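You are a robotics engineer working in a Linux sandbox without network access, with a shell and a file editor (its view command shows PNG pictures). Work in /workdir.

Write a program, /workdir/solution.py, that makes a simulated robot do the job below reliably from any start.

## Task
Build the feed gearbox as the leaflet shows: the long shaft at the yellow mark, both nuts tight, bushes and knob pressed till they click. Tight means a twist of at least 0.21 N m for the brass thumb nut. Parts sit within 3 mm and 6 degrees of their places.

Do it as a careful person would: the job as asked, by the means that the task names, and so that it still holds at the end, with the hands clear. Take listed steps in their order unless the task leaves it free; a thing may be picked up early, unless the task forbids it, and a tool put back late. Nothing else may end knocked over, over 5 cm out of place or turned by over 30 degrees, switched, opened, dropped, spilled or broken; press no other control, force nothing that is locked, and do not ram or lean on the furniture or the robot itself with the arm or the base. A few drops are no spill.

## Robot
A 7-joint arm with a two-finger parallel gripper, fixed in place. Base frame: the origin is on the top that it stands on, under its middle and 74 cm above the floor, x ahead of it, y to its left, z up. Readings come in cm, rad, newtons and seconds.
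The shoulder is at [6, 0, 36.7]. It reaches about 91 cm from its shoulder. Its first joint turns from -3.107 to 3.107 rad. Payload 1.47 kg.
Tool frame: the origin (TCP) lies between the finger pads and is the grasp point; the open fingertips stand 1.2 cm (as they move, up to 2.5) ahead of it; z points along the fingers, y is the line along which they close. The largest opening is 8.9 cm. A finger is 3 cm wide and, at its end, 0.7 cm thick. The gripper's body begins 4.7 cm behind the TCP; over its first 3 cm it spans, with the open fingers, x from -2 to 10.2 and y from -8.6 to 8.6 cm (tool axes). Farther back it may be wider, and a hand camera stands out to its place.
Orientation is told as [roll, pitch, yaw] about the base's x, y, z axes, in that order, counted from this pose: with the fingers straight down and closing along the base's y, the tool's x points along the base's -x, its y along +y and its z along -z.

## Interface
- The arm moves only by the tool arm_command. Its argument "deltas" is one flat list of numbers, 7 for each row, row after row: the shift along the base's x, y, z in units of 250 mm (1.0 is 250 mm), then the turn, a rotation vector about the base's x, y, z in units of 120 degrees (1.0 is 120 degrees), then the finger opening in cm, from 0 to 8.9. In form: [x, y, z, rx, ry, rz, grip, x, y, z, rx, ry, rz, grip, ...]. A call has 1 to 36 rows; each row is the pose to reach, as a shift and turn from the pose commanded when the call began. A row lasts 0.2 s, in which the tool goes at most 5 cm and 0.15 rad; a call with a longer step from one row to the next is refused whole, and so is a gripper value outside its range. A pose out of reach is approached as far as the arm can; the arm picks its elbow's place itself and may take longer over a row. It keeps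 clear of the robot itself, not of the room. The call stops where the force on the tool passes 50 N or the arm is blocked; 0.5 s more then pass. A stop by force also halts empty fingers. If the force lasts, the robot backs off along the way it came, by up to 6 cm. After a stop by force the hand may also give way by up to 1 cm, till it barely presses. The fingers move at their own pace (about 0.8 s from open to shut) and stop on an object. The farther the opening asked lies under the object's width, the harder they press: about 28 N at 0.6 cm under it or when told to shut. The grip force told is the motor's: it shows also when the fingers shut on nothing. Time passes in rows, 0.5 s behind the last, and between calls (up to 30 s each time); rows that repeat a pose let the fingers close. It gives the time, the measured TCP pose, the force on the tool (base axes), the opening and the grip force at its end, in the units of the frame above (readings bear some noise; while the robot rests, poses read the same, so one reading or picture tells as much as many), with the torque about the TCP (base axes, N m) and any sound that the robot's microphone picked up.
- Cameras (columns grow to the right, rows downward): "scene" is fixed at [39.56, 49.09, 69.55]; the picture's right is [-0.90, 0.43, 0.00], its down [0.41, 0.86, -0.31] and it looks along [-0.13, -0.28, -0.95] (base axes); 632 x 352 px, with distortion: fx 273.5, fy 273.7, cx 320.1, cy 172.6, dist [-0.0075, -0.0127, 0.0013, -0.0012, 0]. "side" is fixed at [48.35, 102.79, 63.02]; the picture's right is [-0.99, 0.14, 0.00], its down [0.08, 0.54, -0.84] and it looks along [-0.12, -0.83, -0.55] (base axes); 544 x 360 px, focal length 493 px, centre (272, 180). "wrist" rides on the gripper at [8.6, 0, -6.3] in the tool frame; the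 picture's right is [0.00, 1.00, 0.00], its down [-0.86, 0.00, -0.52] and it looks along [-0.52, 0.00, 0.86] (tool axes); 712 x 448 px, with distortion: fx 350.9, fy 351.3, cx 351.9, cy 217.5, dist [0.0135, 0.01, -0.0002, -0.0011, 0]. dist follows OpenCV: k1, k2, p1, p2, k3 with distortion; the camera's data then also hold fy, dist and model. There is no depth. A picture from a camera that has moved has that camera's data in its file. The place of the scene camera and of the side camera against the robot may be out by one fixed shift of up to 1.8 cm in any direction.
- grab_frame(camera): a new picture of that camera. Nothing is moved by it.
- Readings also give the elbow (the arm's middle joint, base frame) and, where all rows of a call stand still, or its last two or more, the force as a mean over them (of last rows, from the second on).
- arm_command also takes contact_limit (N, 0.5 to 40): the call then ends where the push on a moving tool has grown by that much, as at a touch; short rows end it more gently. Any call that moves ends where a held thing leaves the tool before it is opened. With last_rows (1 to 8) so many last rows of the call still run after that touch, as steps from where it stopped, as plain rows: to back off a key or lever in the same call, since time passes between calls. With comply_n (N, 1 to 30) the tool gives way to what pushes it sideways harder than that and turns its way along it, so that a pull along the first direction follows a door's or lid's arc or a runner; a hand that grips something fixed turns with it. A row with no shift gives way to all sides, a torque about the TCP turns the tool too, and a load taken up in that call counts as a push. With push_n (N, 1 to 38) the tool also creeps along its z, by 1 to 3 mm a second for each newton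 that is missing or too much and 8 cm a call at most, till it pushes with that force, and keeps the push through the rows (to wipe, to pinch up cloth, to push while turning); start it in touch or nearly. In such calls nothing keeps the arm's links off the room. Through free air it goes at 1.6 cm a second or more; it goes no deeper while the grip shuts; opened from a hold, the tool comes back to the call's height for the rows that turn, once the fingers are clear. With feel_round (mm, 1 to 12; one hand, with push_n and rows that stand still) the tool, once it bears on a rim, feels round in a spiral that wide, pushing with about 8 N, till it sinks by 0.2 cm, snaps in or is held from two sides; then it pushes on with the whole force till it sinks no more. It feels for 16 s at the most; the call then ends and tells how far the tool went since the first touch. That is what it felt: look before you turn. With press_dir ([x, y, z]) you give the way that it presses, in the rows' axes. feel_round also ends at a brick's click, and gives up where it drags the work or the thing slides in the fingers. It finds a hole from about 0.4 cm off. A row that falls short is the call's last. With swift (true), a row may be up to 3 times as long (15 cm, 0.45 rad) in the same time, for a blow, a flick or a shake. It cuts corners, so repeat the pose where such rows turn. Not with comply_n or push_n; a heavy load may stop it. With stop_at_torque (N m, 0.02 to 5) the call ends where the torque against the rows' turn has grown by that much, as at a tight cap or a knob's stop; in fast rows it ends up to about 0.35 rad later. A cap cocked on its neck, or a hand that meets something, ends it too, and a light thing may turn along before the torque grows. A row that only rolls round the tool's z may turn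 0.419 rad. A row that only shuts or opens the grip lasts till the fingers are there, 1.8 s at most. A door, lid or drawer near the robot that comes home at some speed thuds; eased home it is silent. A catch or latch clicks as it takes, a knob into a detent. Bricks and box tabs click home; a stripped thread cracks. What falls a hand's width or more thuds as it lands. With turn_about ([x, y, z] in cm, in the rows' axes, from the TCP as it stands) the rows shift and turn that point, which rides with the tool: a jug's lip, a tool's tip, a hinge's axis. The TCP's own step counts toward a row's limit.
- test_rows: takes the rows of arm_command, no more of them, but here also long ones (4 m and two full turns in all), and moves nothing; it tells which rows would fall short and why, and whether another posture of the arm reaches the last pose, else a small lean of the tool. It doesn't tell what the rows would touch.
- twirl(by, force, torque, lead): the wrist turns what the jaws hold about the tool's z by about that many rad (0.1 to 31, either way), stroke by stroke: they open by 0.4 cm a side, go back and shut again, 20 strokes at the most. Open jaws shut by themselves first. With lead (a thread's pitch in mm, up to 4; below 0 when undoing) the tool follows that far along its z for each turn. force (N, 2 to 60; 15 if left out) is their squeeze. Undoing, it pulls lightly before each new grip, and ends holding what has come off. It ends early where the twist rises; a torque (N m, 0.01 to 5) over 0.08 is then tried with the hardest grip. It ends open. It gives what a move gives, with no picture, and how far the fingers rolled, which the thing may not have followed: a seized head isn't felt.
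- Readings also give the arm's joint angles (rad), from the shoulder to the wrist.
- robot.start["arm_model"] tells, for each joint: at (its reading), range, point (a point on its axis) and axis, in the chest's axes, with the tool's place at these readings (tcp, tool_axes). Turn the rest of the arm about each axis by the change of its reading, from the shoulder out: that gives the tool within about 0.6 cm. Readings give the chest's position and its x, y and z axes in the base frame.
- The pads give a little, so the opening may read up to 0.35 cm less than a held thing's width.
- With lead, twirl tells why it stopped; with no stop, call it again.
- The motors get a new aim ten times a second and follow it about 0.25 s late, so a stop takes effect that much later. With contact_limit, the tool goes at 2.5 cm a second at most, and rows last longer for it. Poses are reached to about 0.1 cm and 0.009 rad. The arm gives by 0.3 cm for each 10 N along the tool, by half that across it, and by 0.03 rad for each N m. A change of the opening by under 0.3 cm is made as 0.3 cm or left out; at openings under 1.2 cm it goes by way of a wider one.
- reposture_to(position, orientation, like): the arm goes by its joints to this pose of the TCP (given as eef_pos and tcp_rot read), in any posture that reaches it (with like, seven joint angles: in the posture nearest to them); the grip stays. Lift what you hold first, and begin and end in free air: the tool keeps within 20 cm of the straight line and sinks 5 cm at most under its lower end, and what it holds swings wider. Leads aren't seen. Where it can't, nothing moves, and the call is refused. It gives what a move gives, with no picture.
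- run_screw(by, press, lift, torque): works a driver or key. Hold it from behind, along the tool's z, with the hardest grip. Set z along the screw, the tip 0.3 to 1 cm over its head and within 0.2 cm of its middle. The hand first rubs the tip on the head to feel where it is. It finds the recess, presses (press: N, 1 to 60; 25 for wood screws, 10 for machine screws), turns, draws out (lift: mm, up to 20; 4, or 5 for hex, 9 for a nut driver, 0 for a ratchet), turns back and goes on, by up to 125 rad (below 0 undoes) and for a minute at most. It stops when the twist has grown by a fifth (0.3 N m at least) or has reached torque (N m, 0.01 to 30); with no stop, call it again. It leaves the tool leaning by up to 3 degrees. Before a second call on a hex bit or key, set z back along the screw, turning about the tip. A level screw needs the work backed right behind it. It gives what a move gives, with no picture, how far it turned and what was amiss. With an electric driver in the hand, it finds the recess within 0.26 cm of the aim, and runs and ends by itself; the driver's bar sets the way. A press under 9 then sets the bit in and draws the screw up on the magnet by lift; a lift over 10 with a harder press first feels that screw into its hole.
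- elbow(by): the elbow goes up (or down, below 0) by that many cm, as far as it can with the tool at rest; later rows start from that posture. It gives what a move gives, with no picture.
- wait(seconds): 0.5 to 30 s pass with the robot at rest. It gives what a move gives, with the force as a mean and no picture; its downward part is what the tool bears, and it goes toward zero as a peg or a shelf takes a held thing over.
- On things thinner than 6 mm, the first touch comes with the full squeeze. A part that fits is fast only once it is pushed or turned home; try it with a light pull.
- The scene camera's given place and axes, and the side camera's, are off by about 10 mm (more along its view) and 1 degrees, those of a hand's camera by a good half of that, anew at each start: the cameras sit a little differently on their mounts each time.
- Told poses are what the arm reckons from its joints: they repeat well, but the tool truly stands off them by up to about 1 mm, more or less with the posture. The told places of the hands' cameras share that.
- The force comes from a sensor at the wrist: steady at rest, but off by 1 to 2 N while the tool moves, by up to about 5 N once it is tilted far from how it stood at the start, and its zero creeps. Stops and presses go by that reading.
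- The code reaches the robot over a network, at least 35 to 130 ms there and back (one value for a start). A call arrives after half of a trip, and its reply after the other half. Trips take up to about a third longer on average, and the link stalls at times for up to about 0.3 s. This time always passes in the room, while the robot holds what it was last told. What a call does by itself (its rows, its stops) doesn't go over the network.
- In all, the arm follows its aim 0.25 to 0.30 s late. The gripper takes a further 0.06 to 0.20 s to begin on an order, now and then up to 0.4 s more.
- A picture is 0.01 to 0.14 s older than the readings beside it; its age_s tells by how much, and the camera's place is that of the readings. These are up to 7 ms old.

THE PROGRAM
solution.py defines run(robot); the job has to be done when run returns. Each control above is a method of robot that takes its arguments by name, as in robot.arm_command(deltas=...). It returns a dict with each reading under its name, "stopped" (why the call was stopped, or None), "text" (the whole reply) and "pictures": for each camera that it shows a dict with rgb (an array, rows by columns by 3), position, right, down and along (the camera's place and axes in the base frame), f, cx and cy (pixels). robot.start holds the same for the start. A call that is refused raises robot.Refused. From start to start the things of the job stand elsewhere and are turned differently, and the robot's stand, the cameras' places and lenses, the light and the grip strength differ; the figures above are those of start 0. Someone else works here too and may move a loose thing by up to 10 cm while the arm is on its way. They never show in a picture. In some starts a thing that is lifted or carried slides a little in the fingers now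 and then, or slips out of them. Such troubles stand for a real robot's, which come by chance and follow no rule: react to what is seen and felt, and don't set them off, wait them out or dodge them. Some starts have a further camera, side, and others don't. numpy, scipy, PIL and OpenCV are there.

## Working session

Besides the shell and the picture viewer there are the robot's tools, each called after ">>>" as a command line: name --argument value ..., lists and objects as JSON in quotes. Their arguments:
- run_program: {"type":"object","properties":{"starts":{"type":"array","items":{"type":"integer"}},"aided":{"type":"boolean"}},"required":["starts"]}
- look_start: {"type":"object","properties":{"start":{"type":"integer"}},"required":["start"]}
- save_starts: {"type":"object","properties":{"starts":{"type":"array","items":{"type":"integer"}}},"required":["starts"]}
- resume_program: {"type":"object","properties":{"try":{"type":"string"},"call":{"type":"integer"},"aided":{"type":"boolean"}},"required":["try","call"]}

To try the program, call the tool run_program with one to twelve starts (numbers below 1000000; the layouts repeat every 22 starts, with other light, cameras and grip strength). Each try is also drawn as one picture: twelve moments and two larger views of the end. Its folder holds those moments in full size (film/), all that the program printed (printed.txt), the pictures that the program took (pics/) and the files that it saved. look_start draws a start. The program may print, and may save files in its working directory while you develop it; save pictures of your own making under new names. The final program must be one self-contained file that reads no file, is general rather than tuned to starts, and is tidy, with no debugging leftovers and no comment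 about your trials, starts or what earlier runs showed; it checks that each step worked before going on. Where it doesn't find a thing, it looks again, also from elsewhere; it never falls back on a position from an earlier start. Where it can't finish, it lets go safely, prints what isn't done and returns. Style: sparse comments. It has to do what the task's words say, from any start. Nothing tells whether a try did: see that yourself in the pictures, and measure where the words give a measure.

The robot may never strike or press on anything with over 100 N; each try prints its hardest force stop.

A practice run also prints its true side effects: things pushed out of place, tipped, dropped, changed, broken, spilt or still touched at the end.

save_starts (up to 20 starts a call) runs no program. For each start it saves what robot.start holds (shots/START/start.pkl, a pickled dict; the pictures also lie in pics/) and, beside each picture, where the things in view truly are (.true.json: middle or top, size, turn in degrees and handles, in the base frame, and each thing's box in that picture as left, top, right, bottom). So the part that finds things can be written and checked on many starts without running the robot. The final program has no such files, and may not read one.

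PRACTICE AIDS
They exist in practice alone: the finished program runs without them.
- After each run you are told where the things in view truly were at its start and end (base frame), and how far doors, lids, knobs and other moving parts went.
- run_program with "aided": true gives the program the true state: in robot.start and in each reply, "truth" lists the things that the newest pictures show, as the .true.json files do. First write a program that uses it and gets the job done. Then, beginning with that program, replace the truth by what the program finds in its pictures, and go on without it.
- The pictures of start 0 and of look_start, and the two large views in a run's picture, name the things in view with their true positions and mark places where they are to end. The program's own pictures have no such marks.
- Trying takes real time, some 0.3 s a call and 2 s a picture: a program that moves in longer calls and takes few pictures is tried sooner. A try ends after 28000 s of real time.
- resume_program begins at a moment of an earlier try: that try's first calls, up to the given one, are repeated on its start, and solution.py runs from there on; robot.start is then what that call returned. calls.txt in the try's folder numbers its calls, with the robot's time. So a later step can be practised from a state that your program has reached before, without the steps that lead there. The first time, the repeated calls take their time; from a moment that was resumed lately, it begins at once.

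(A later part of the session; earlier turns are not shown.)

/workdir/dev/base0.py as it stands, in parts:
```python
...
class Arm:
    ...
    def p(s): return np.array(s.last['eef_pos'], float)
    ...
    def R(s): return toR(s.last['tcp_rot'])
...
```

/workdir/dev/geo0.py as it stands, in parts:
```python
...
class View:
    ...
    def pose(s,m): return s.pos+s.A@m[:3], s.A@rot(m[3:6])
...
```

View /workdir/v/a.png

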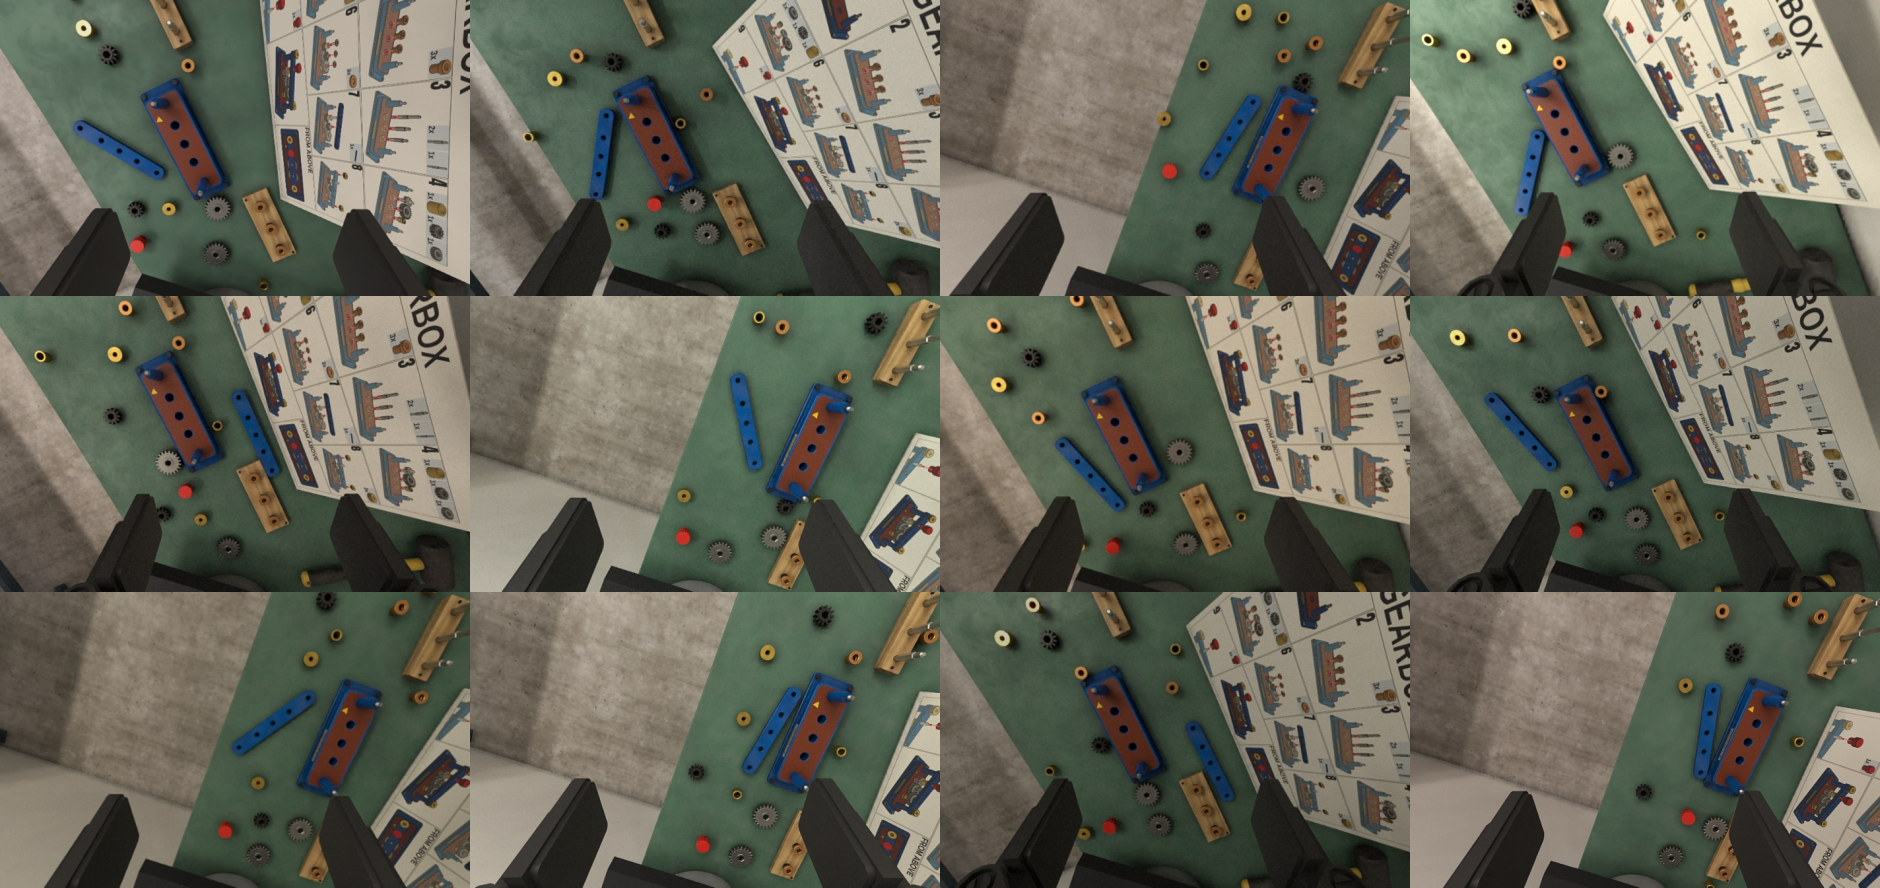

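```bash
mkdir -p /workdir/src; cd /workdir; cat > src/a_base.py <<'E'
"""Builds the feed gearbox. Lengths are in cm, angles in rad, forces in N."""
import math
from collections import namedtuple

import cv2
import numpy as np
from scipy import ndimage
from scipy.optimize import least_squares
from scipy.spatial.transform import Rotation

PI = math.pi
DEG = PI / 180
UP = np.array([0.0, 0.0, 1.0])
TOOL_DOWN = np.diag([-1.0, 1.0, -1.0])
CAMERA_IN_TOOL = np.array([8.6, 0.0, -6.3])
SHOULDER = np.array([6.0, 0.0, 36.7])

# The housing's own axes: x along the bores towards the yellow mark, z up from the bench.
PLATE_Z, PLATE_X, PLATE_Y = 2.6, 10.0, 3.2
BORE_RADIUS = 0.965
A, B, C = 4.0, 0.0, -4.0
STUDS = (8.5, -8.5)


def rot(vector):
    return Rotation.from_rotvec(vector).as_matrix()


def rotvec(matrix):
    return Rotation.from_matrix(matrix).as_rotvec()


def yawed(angle):
    c, s = math.cos(angle), math.sin(angle)
    return np.array([[c, -s, 0], [s, c, 0], [0, 0, 1.0]])


def tool_axes(heading, tilt=0.0):
    """The camera lies behind the heading; a positive tilt points the fingers to its side."""
    c, s = math.cos(tilt), math.sin(tilt)
    return yawed(heading) @ np.array([[c, 0, s], [0, 1, 0], [-s, 0, c]]) @ TOOL_DOWN


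def wrap(angle, period=2 * PI):
    return (angle + period / 2) % period - period / 2


def azimuth(p):
    return math.atan2(p[1] - SHOULDER[1], p[0] - SHOULDER[0])


def norm(v):
    return np.linalg.norm(v, axis=-1)


def circle(count):
    a = np.arange(count) * 2 * PI / count
    return np.c_[np.cos(a), np.sin(a), 0 * a]


class Pose(namedtuple('Pose', 'p R')):
    def __call__(self, *local):
        return np.asarray(local[0] if len(local) == 1 else local, float) @ self.R.T + self.p

    def __matmul__(self, other):
        return Pose(self(other.p), self.R @ other.R)

    def local(self, points):
        return (np.asarray(points, float) - self.p) @ self.R

    def inverse(self):
        return Pose(-self.p @ self.R, self.R.T)

    def moved(self, shift):
        return Pose(self.p + shift, self.R)

    @property
    def yaw(self):
        return math.atan2(-self.R[0, 1], self.R[1, 1])


def upright(x, y, z=0.0, yaw=0.0):
    return Pose(np.array([x, y, z], float), yawed(yaw))


E
cat > src/b_view.py <<'E'
class View:
    """A picture of the hand camera; `mount` corrects the camera's told place and axes."""

    def __init__(self, picture, tool, opening, mount):
        self.rgb = picture['rgb'].astype(np.float32)
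        u, _, vt = np.linalg.svd(np.array([picture[k] for k in ('right', 'down', 'along')], float).T)
        self.told = Pose(np.array(picture['position'], float), u @ vt)
        self.focal = np.array([picture['f'], picture.get('fy', picture['f'])])
        self.centre = np.array([picture['cx'], picture['cy']])
        self.dist = np.array(picture.get('dist', [0.0] * 5), float)
        self.tool, self.opening = tool, opening
        self.correct(mount)

    def correct(self, mount):
        self.camera = self.told @ Pose(mount[:3], rot(mount[3:6]))

    def project(self, points):
        q = self.camera.local(points)
        depth = np.maximum(q[..., 2], 1e-3)
        x, y = np.clip(q[..., 0] / depth, -1.6, 1.6), np.clip(q[..., 1] / depth, -1.6, 1.6)
        k1, k2, p1, p2, k3 = self.dist
        r = x * x + y * y
        gain = 1 + r * (k1 + r * (k2 + r * k3))
        return np.stack([x * gain + 2 * p1 * x * y + p2 * (r + 2 * x * x),
                         y * gain + p1 * (r + 2 * y * y) + 2 * p2 * x * y], -1) * self.focal + self.centre

    def rays(self, pixels):
        matrix = np.array([[self.focal[0], 0, self.centre[0]], [0, self.focal[1], self.centre[1]], [0, 0, 1]])
        xy = cv2.undistortPoints(np.array(pixels, float).reshape(-1, 1, 2), matrix, self.dist)[:, 0]
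        return np.c_[xy, np.ones(len(xy))] @ self.camera.R.T

    def on_level(self, pixels, z):
        rays = self.rays(pixels)
        return self.camera.p + rays * ((z - self.camera.p[2]) / np.minimum(rays[:, 2], -1e-3))[:, None]

    def sample(self, image, pixels):
        flat = pixels.reshape(-1, 2).astype(np.float32)
        flat = np.pad(flat, ((0, -len(flat) % 256), (0, 0))).reshape(-1, 256, 2)
        values = cv2.remap(image, flat, None, cv2.INTER_LINEAR)
        return values.reshape(-1, *image.shape[2:])[:pixels[..., 0].size].reshape(pixels.shape[:-1] + image.shape[2:])

    def inside(self, pixels, margin=3):
        height, width = self.rgb.shape[:2]
        return ((pixels > margin) & (pixels < [width - 1 - margin, height - 1 - margin])).all(-1)

    def normals(self, points, tangents, outward):
        pixels = self.project(points)
        along = self.project(points + 0.01 * tangents) - pixels
        across = np.c_[along[:, 1], -along[:, 0]] / np.maximum(norm(along), 1e-9)[:, None]
        side = ((self.project(points + 0.01 * outward) - pixels) * across).sum(1)
        return pixels, across * np.where(side < 0, -1, 1)[:, None]


def peak(profiles, steps):
    """Where each row peaks, between its samples."""
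    k = profiles[:, 1:-1].argmax(1) + 1
    a, b, c = (profiles[np.arange(len(k)), k + i] for i in (-1, 0, 1))
    shift = np.clip(0.5 * (a - c) / np.minimum(a - 2 * b + c, -1e-6), -1, 1)
    return steps[k] + (steps[1] - steps[0]) * shift, b


def blobs(mask, least):
    count, labels, stats, _ = cv2.connectedComponentsWithStats(mask.astype(np.uint8))
    return [np.argwhere(labels == i)[:, ::-1].astype(float) for i in range(1, count) if stats[i, 4] >= least]


def oblong(points):
    """The middle, the direction of the long side and both sides of the smallest enclosing rectangle."""
    middle, (a, b), angle = cv2.minAreaRect(points[:, :2].astype(np.float32))
    return np.array(middle, float), angle * DEG + (PI / 2 if b > a else 0), max(a, b), min(a, b)


def find_housing(view):
    r, g, b = cv2.GaussianBlur(view.rgb, (0, 0), 0.8).transpose(2, 0, 1)
    red = (r > 1.14 * g + 4) & (r > b + 10) & (g - b < 0.6 * (r - g))
    yellow = (g > 1.25 * b + 10) & (r > g) & (g > 0.65 * r)
    for blob in blobs(ndimage.binary_opening(red), 600):
        middle, yaw, length, width = oblong(view.on_level(blob, PLATE_Z))
        if abs(length / (2 * PLATE_X) - 1) > 0.12 or abs(width / (2 * PLATE_Y) - 1) > 0.15:
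            continue
        patch = np.stack(np.meshgrid(np.linspace(5.2, 7.2, 21), np.linspace(-2.8, 2.8, 57), PLATE_Z), -1)
        poses = [upright(*middle, 0, yaw + turn) for turn in (0, PI)]
        marks = [view.sample(yellow.astype(np.float32), view.project(pose(patch))).sum() for pose in poses]
        if max(marks) > 15 + 2 * min(marks):
            return poses[int(np.argmax(marks))]
    return None


def plate_edges():
    points, outward = [], []
    for x in (A, B, C):
        points.append(circle(24) * BORE_RADIUS + [x, 0, PLATE_Z])
        outward.append(-circle(24))
    for side in (-1, 1):
        points += [[(x, side * PLATE_Y, PLATE_Z) for x in np.linspace(-8.8, 8.8, 30)],
                   [(side * PLATE_X, y, PLATE_Z) for y in np.linspace(-2.1, 2.1, 12)]]
        outward += [[(0, side, 0)] * 30, [(side, 0, 0)] * 12]
    return np.vstack(points), np.vstack(outward)


def measure_plate(view, housing, reach):
    """Finds the red-to-blue edges near where they should be."""
    points, outward = plate_edges()
    outward = outward @ housing.R.T
    pixels, across = view.normals(housing(points), np.cross(UP, outward), outward)
    steps = np.arange(-reach - 1.5, reach + 1.51, 0.25)
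    profiles = view.sample(view.rgb[..., 0] - view.rgb[..., 2], pixels[:, None] + across[:, None] * steps[:, None])
    shift, strength = peak(-ndimage.gaussian_filter1d(profiles, 3, axis=1, order=1), steps)
    good = (profiles[:, 0] > 15) & (profiles.min(1) < -8) & (abs(shift) < reach) & view.inside(pixels, 6)
    return points[good], (pixels + across * shift[:, None])[good], across[good]


def calibrate(views, guesses):
    """Fits the camera's mount and the housing's pose to the plate's edges in several views."""
    x = np.r_[np.zeros(6), np.mean([g.p[:2] for g in guesses], 0), guesses[0].yaw]
    for reach in (6, 4, 2.5, 2):
        edges = [measure_plate(view, guess, reach) for view, guess in zip(views, guesses)]

        def misfit(x):
            housing, out = upright(x[6], x[7], 0, x[8]), [x[:3] / 3, x[3:6] / 0.05]
            for view, (points, pixels, across) in zip(views, edges):
                view.correct(x)
                out.append(((view.project(housing(points)) - pixels) * across).sum(1))
            return np.concatenate(out)

        x = least_squares(misfit, x, x_scale='jac').x if reach == 6 else x
        x = least_squares(misfit, x, loss='soft_l1', f_scale=0.3, x_scale='jac').x
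        guesses = [upright(x[6], x[7], 0, x[8])] * len(views)
    return x[:6], guesses[0], float(np.median(abs(misfit(x))))


E
cat > dev/lib.py <<'E'
import glob,pickle,sys,time
exec(''.join(open(f).read() for f in sorted(glob.glob('/workdir/src/*.py'))))
S=[1,2,4,6,7,8,13,14,15,16,18,19]
def load(s,mount=None):
    sh=pickle.load(open(f'/workdir/runs/007_start{s}/shots.pkl','rb'))
    return [View(x['pic'],Pose(x['p'],x['R']),x['w'],np.zeros(6) if mount is None else mount) for x in sh],sh
def truth(sh):
    T={}
    for x in sh:
        for t in x.get('truth',[]): T[(t['name'],tuple(t['centre']))]=t
    return list(T.values())
def save(name,im): cv2.imwrite('/workdir/v/'+name+'.png',np.clip(im,0,255).astype(np.uint8)[...,::-1] if im.ndim==3 else np.clip(im,0,255).astype(np.uint8))
def tile(ims,cols):
    h=max(i.shape[0] for i in ims); w=max(i.shape[1] for i in ims)
    ims=[np.pad(i if i.ndim==3 else np.dstack([i]*3),((0,h-i.shape[0]+2),(0,w-i.shape[1]+2),(0,0))) for i in ims]
    while len(ims)%cols: ims.append(ims[0]*0)
    return np.vstack([np.hstack(ims[j:j+cols]) for j in range(0,len(ims),cols)])
E
cat > dev/c2.py <<'E'
exec(open('/workdir/dev/lib.py').read())
cal={}
for s in S:
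    V,sh=load(s); t=time.time()
    G=[find_housing(v) for v in V]
    idx=[i for i in (1,2,3) if G[i] is not None]
    m,H,e=calibrate([V[i] for i in idx],[G[i] for i in idx])
    idx2=[i for i in range(10) if G[i] is not None]
    V,sh=load(s)
    m2,H2,e2=calibrate([V[i] for i in idx2],[G[i] for i in idx2])
    cal[s]=(m2,H2.p,H2.yaw)
    print(s,''.join('.' if g is None else 'X' for g in G),m.round(3),H.p.round(3),round(H.yaw/DEG,2),round(e,2),'|',(m2-m).round(3),(H2.p-H.p).round(3),round(e2,2),round(time.time()-t,1))
pickle.dump(cal,open('dev/cal.pkl','wb'))
E
python dev/c2.py
```

```text
1 XXXX.XX.XX [-0.364 -0.107  1.176  0.009  0.018 -0.036] [39.92  22.268  0.   ] 47.17 0.09 | [ 0.487 -0.026 -0.026 -0.001 -0.023  0.03 ] [-0.023  0.011  0.   ] 0.26 0.7
2 XXXX.XX..X [-0.11  -0.067  0.32  -0.004  0.    -0.009] [39.96  22.252  0.   ] 45.1 0.09 | [ 0.009 -0.044 -0.01  -0.002 -0.     0.002] [-0.003  0.     0.   ] 0.12 0.5
4 XXXX.XX.XX [ 0.321  0.136  0.436 -0.003  0.015 -0.031] [48.82  -7.463  0.   ] 1.17 0.09 | [ 0.202  0.002 -0.007 -0.    -0.01   0.019] [0.005 0.014 0.   ] 0.14 0.5
6 XXXX.XX..X [-0.083 -0.036 -1.249  0.004 -0.007  0.015] [39.828 29.368  0.   ] 44.26 0.08 | [-0.115  0.001  0.    -0.     0.005 -0.011] [ 0.001 -0.004  0.   ] 0.12 0.5
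7 XXXX.XX..X [-0.767 -0.33  -0.83  -0.007  0.001 -0.007] [43.35 25.75  0.  ] 45.63 0.09 | [ 0.14   0.004 -0.041  0.    -0.006  0.008] [-0.007  0.     0.   ] 0.15 0.5
8 XXXX.XX.XX [-0.198 -0.134  0.823 -0.005  0.012 -0.021] [48.981 -7.611  0.   ] 0.82 0.11 | [ 0.171  0.041  0.002  0.002 -0.008  0.015] [0.013 0.006 0.   ] 0.13 0.6
13 XXXX.XX..X [-0.063 -0.102 -0.158  0.01   0.005  0.015] [39.93  22.223  0.   ] 43.71 0.1 | [-0.284  0.009 -0.043  0.     0.013 -0.018] [0.001 0.003 0.   ] 0.19 0.5
14 XXXX.XX..X [ 0.041 -0.144 -1.142 -0.003  0.    -0.003] [39.959 22.207  0.   ] 45.25 0.09 | [ 0.067 -0.03   0.007 -0.001 -0.003  0.004] [-0.001  0.004  0.   ] 0.12 0.5
15 XXXX.XX..X [ 0.231 -0.363 -0.058 -0.007 -0.007 -0.006] [48.794 -7.59   0.   ] -0.03 0.09 | [ 0.035 -0.017  0.008 -0.001 -0.001 -0.001] [ 0.002 -0.003  0.   ] 0.11 0.5
16 XXXX.XX..X [ 0.054  0.548  0.636 -0.    -0.005  0.001] [48.858 -7.556  0.   ] 0.0 0.09 | [ 0.041 -0.057  0.002 -0.003 -0.002  0.   ] [-0.005 -0.002  0.   ] 0.12 0.5
18 XXXX.XX..X [ 0.4    0.135 -0.729 -0.01  -0.003  0.008] [40.118 22.41   0.   ] 44.1 0.11 | [-0.217 -0.019 -0.008 -0.001  0.009 -0.011] [0.007 0.009 0.   ] 0.2 0.5
19 XXXX.XX.XX [ 0.021 -0.207  0.299 -0.007  0.014 -0.017] [48.932 -7.628  0.   ] 1.2 0.16 | [ 0.075  0.116 -0.079  0.005 -0.004  0.025] [0.001 0.026 0.   ] 0.35 0.7
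```

```bash
cd /workdir; cat >> dev/lib.py <<'E'
def loadcal(s):
    m,p,y=pickle.load(open('/workdir/dev/cal.pkl','rb'))[s]
    V,sh=load(s,m); return V,sh,upright(p[0],p[1],0,y)
E
cat > dev/c3.py <<'E'
exec(open('/workdir/dev/lib.py').read())
ims=[]
for s in map(int,sys.argv[1:]):
    V,sh,H=loadcal(s)
    u,v=np.meshgrid(np.arange(-45,60,.125),np.arange(30,-35,-.125))
    P=H(np.dstack([u,v,0*u+1.0])); best=np.full(u.shape,-9.); out=np.zeros(u.shape+(3,))
    for w in V[4:]:
        px=w.project(P); D=P-w.camera.p; c=-D[...,2]/norm(D)
        ok=w.inside(px)&~((px[...,1]>280)&((px[...,0]<205)|(px[...,0]>485)))&(c>best)
        out[ok]=w.sample(w.rgb,px)[ok]; best[ok]=c[ok]
    cv2.putText(out,str(s),(5,25),0,.8,(255,255,0),2); ims.append(out)
save('a',tile(ims,2))
E
python dev/c3.py 1 2 4 6 7 8
```

```text
(no output)
```

View /workdir/v/a.png

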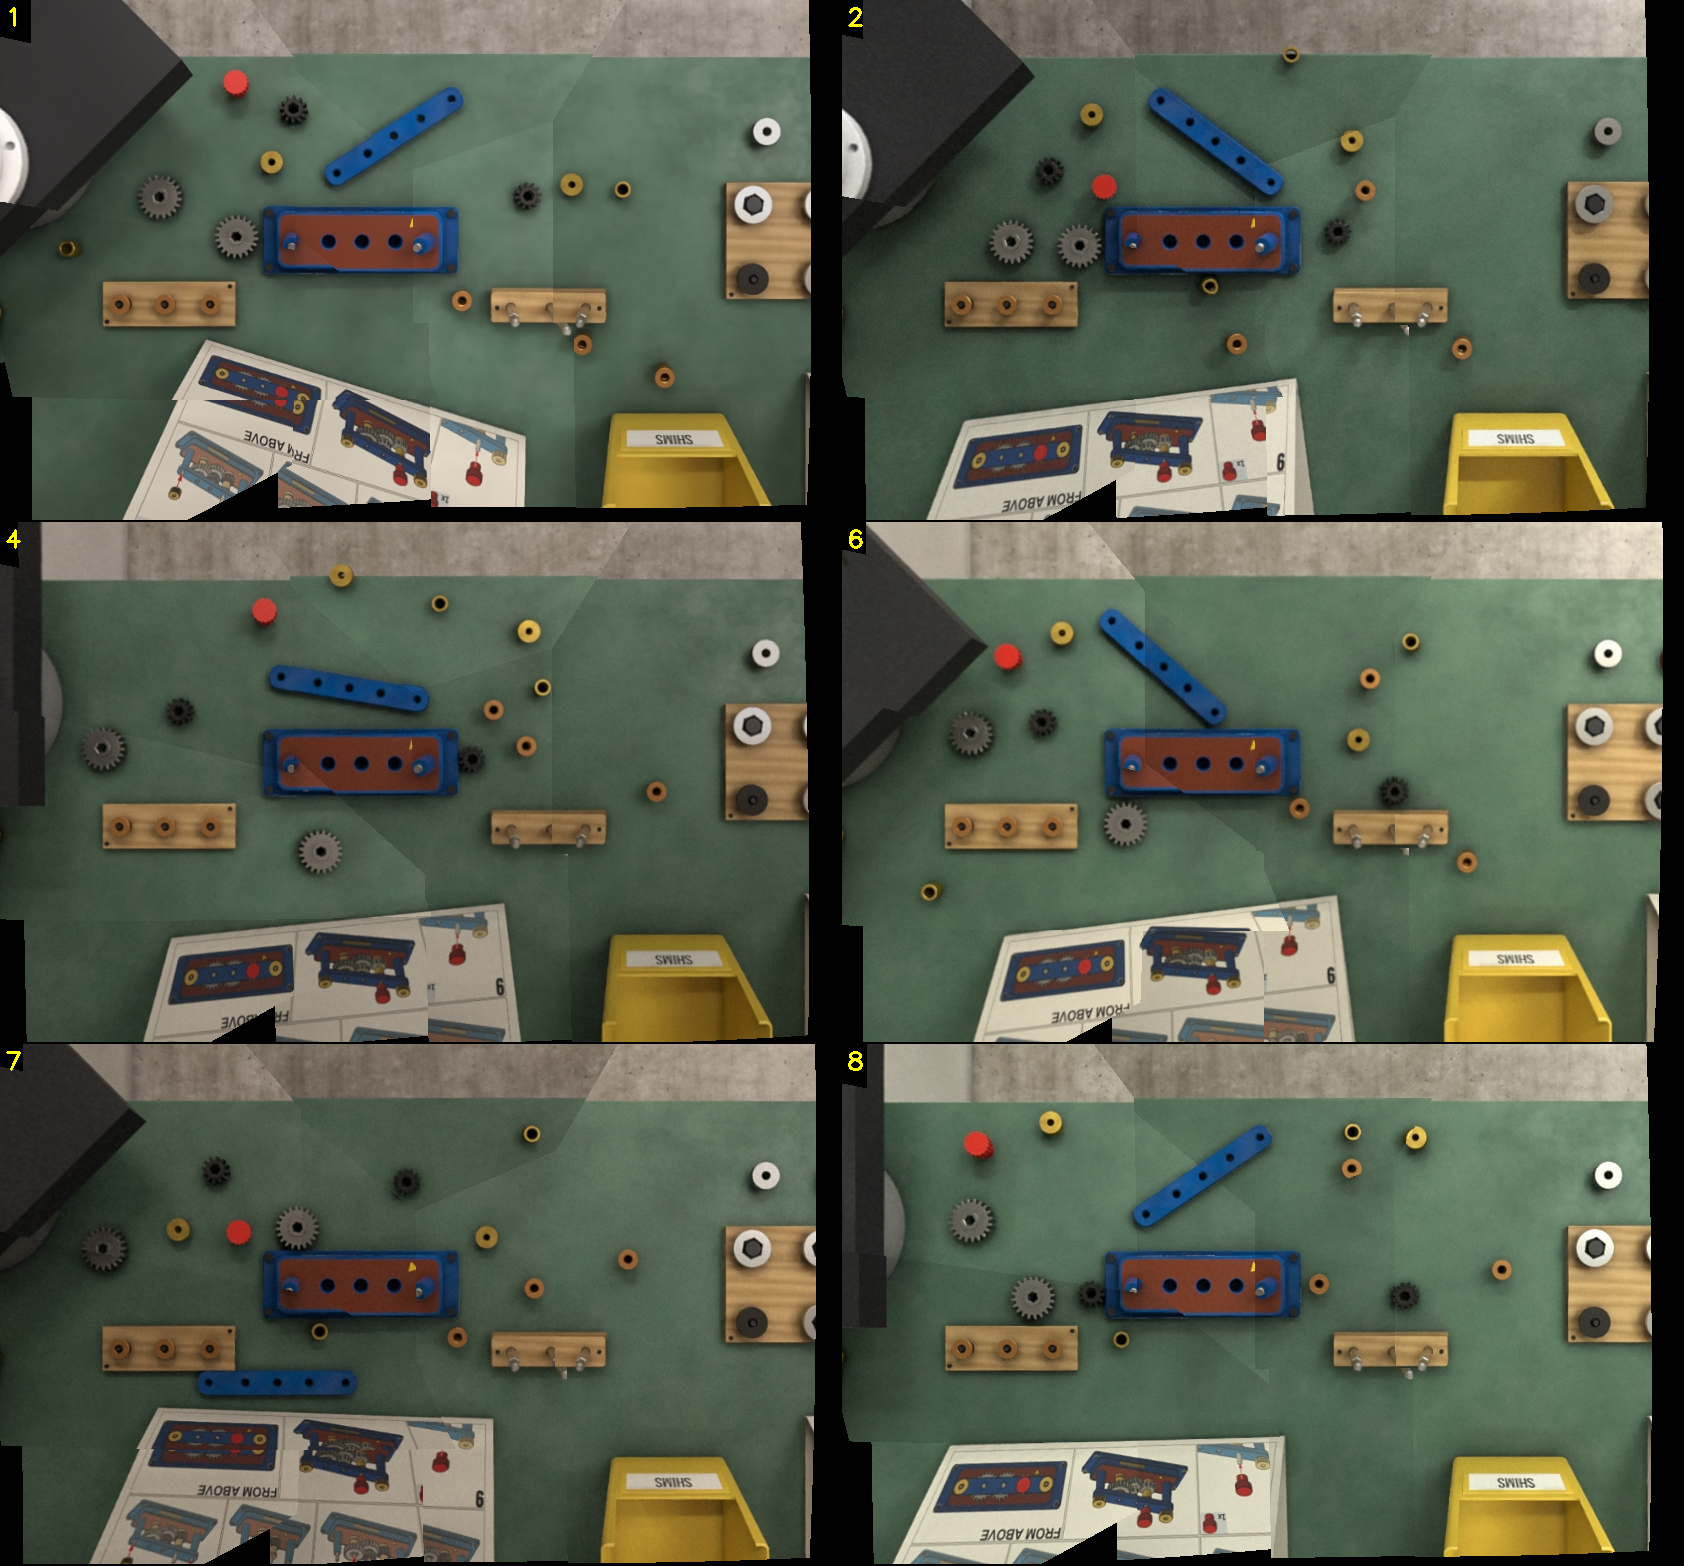

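```bash
cd /workdir; python dev/c3.py 13 14 15 16 18 19
```

```text
(no output)
```

View /workdir/v/a.png

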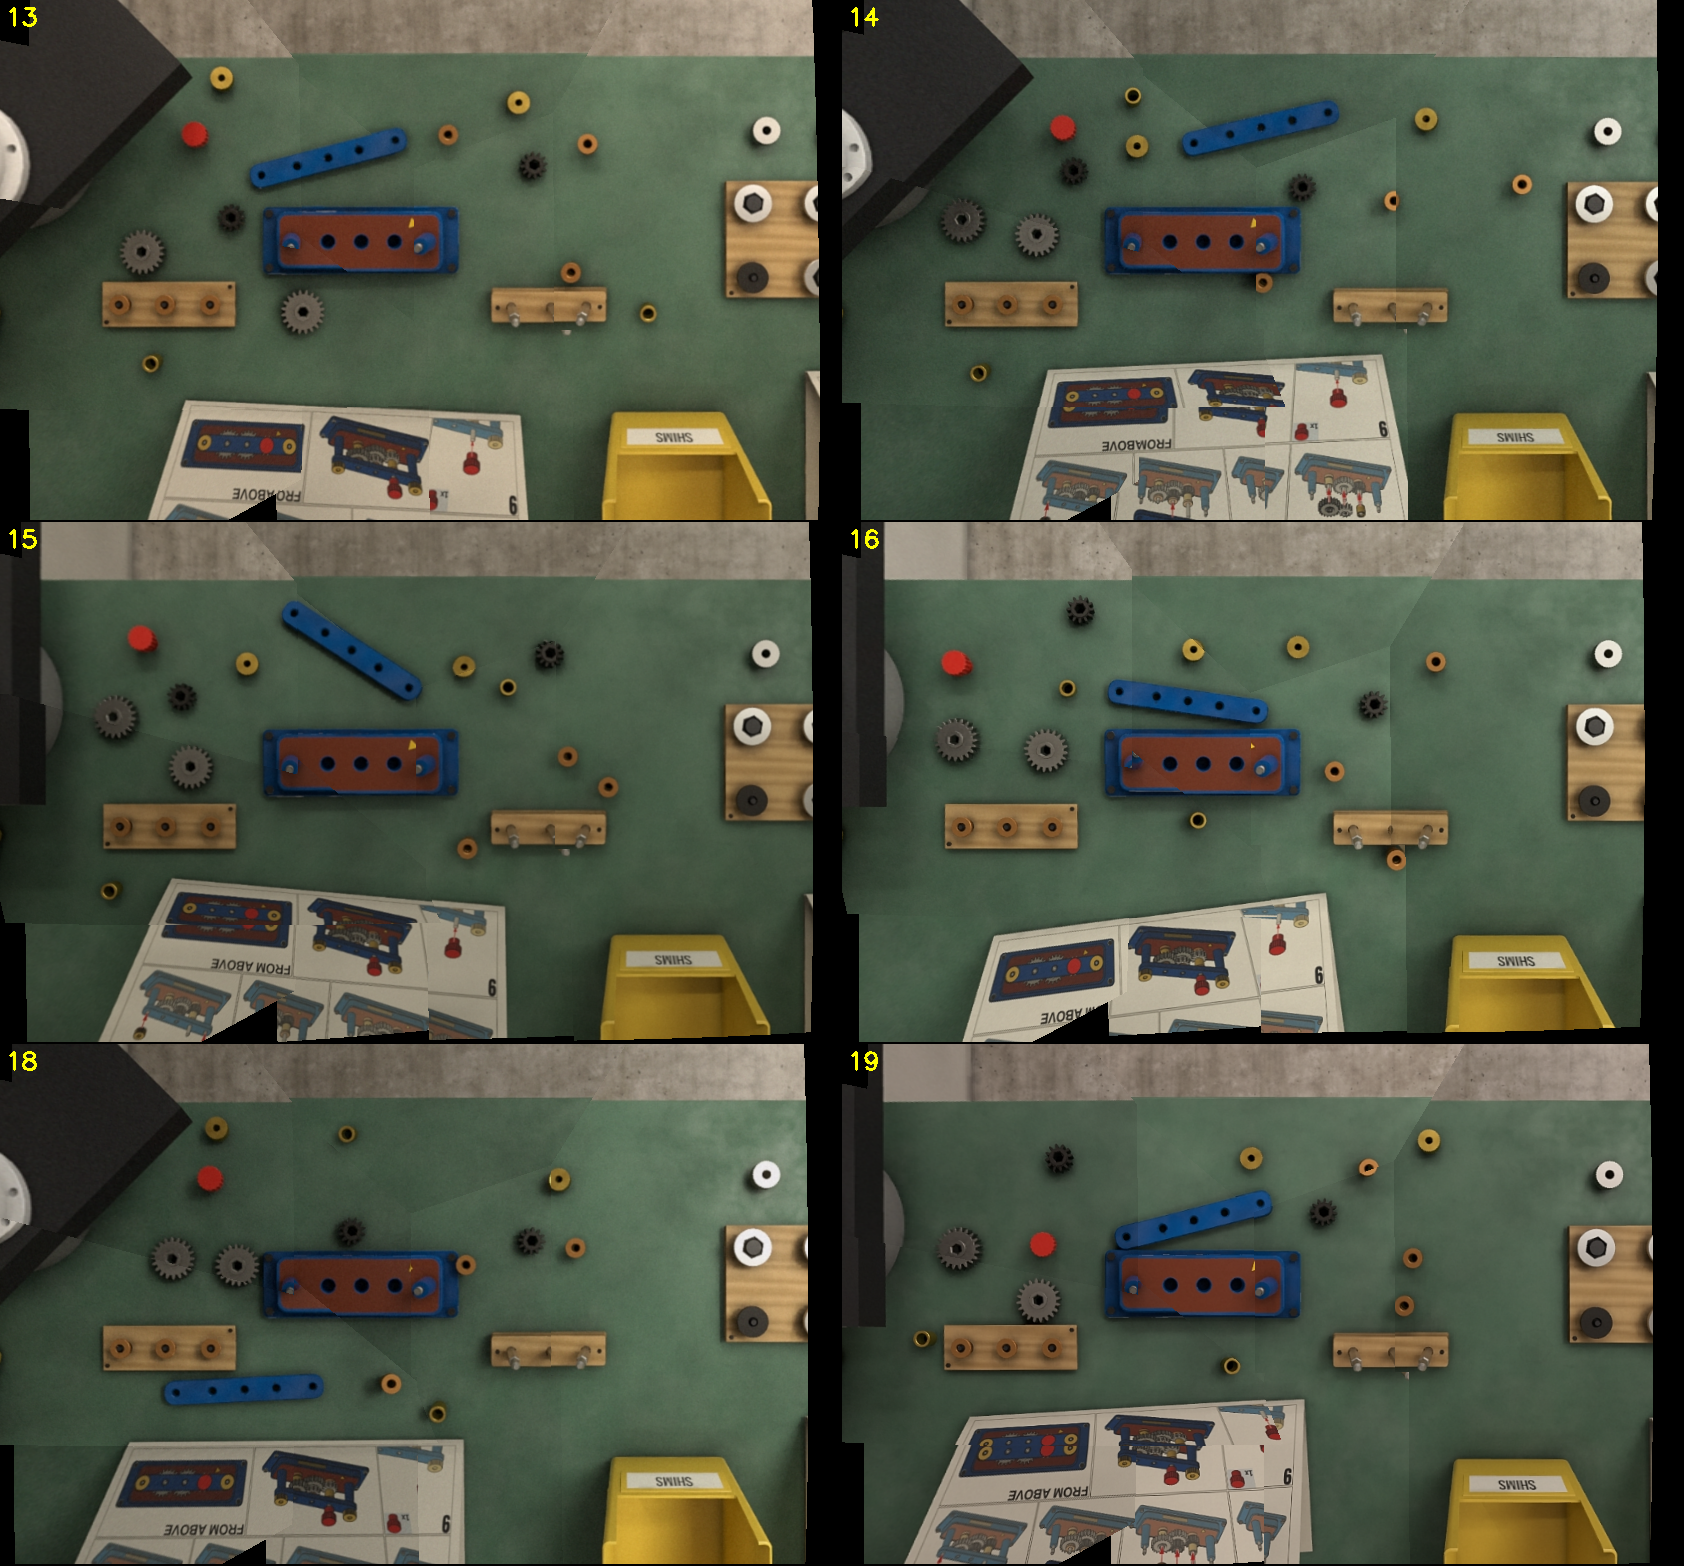

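```bash
cd /workdir; cat >> dev/lib.py <<'E'
M0=np.array([0.3994,0.404,0.7947,-0.0063,0.0003,-0.006])
def loadrun(path,m=M0):
    sh=pickle.load(open(f'/workdir/runs/{path}/shots.pkl','rb'))
    return [View(x['pic'],Pose(x['p'],x['R']),x['w'],m) for x in sh]
def ortho(w,pose,hx,hy,z,k=60,gamma=.7,grid=True):
    u,v=np.meshgrid(np.arange(-hx*k,hx*k+1)/k,np.arange(hy*k,-hy*k-1,-1)/k)
    im=255*(np.clip(w.sample(w.rgb,w.project(pose(np.dstack([u,v,0*u+z])))),0,255)/255)**gamma
    im=np.ascontiguousarray(im)
    if grid:
        for x in np.arange(-int(hx),hx+.01,.5):
            for y in np.arange(-int(hy),hy+.01,.5): cv2.circle(im,(int(round((x+hx)*k)),int(round((hy-y)*k))),1 if (x%1 or y%1) else 2,(0,255,255),-1)
    return im
def vert(w,p,hx,z0,z1,k=60,gamma=.7):
    d=w.camera.p-np.r_[p[:2],0]; s=np.array([-d[1],d[0],0])/math.hypot(*d[:2])
    u,v=np.meshgrid(np.arange(-hx*k,hx*k+1)/k,np.arange(z1*k,z0*k-1,-1)/k)
    P=np.r_[p[:2],0]+u[...,None]*s+v[...,None]*UP
    im=np.ascontiguousarray(255*(np.clip(w.sample(w.rgb,w.project(P)),0,255)/255)**gamma)
    for x in np.arange(-int(hx),hx+.01,.5):
        for y in np.arange(math.ceil(z0),z1+.01,.5): cv2.circle(im,(int(round((x+hx)*k)),int(round((z1-y)*k))),1 if (x%1 or y%1) else 2,(0,255,255),-1)
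    return im
E
cat > dev/c4.py <<'E'
exec(open('/workdir/dev/lib.py').read())
V=loadrun('004_start0')
a=[ortho(V[15],upright(48.3,35.8,0,136*DEG),2,2,1.5,130,.5),ortho(V[18],upright(37.9,7.8,0,-36*DEG),3,3,1.5,90),ortho(V[14],upright(48.3,35.8,0,136*DEG),2,2,1.5,130,.5),
ortho(V[17],upright(26.5,18.8,0,-117*DEG),2,2,1.5,130,.5),ortho(V[19],upright(37.9,7.8,0,-36*DEG),3,3,1.5,90),ortho(V[19],upright(28.6,-.3,0,45*DEG),2,2,2.3,130)]
save('a',tile(a,3))
E
python dev/c4.py
```

```text
(no output)
```

View /workdir/v/a.png

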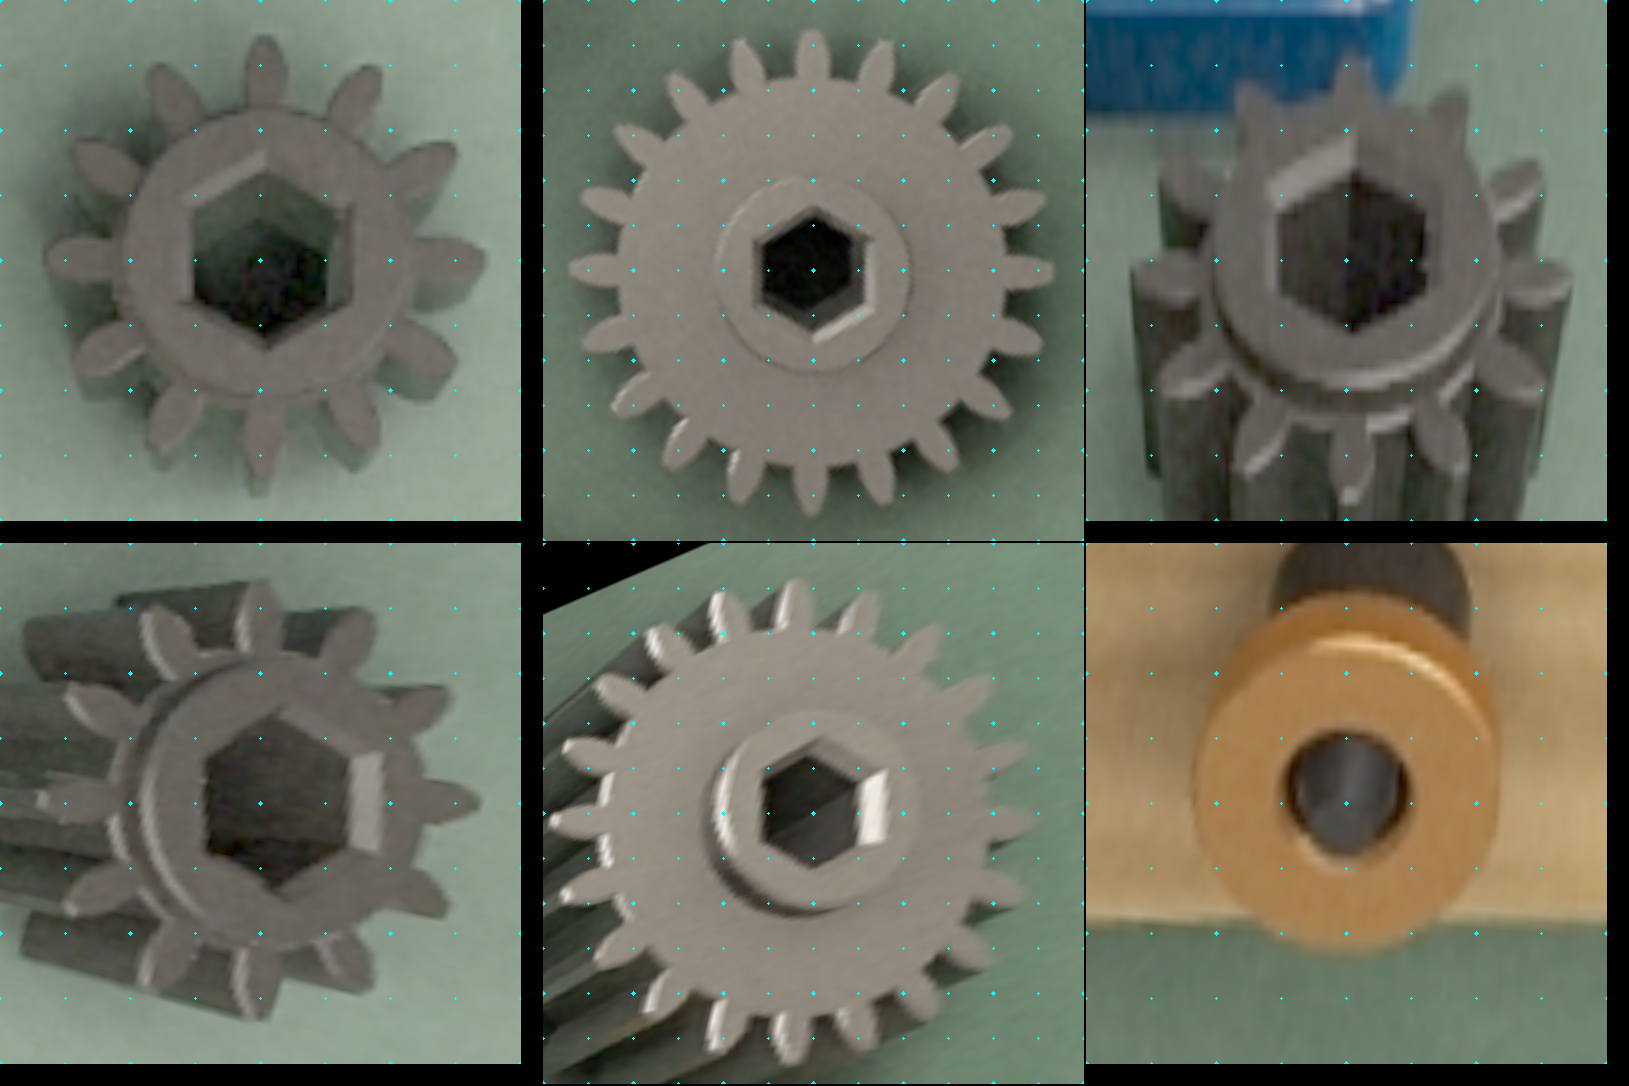

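```bash
cd /workdir; cat > dev/c5.py <<'E'
exec(open('/workdir/dev/lib.py').read())
V=loadrun('004_start0')
def tri(obs):
    A=np.zeros((3,3));b=np.zeros(3)
    for i,px in obs:
        d=V[i].rays([np.array(px)/.85])[0]; d/=norm(d); M=np.eye(3)-np.outer(d,d); A+=M;b+=M@V[i].camera.p
    return np.linalg.solve(A,b)
n1=tri([(14,(121,46)),(15,(175,12)),(12,(303,312))]); n2=tri([(16,(581,75)),(17,(189,139))]); k=tri([(17,(266,240)),(14,(244,328))])
print(n1,n2,k)
a=[ortho(V[17],upright(*n2[:2]),2,2,n2[2],100),vert(V[17],n2,2,-1,3,100),vert(V[17],k,2,-1,3.8,100),ortho(V[17],upright(*k[:2]),2,2,k[2],100)]
b=[ortho(V[16],upright(32.4,33.4,0,18*DEG),10.5,2,1.0,76)]
c=[ortho(V[19],upright(28.6,-.3,0,45*DEG),9,3.5,.9,45),ortho(V[12],upright(62.2,33.2,0,45*DEG),8,3,2.2,45)]
save('a',tile([tile(a,4),b[0],tile(c,2)],1))
E
python dev/c5.py
```

```text
[49.85712482 44.31078058  1.4412151 ] [20.54052524 23.26971424  0.98642023] [16.19280329 14.84092683  2.03411197]
```

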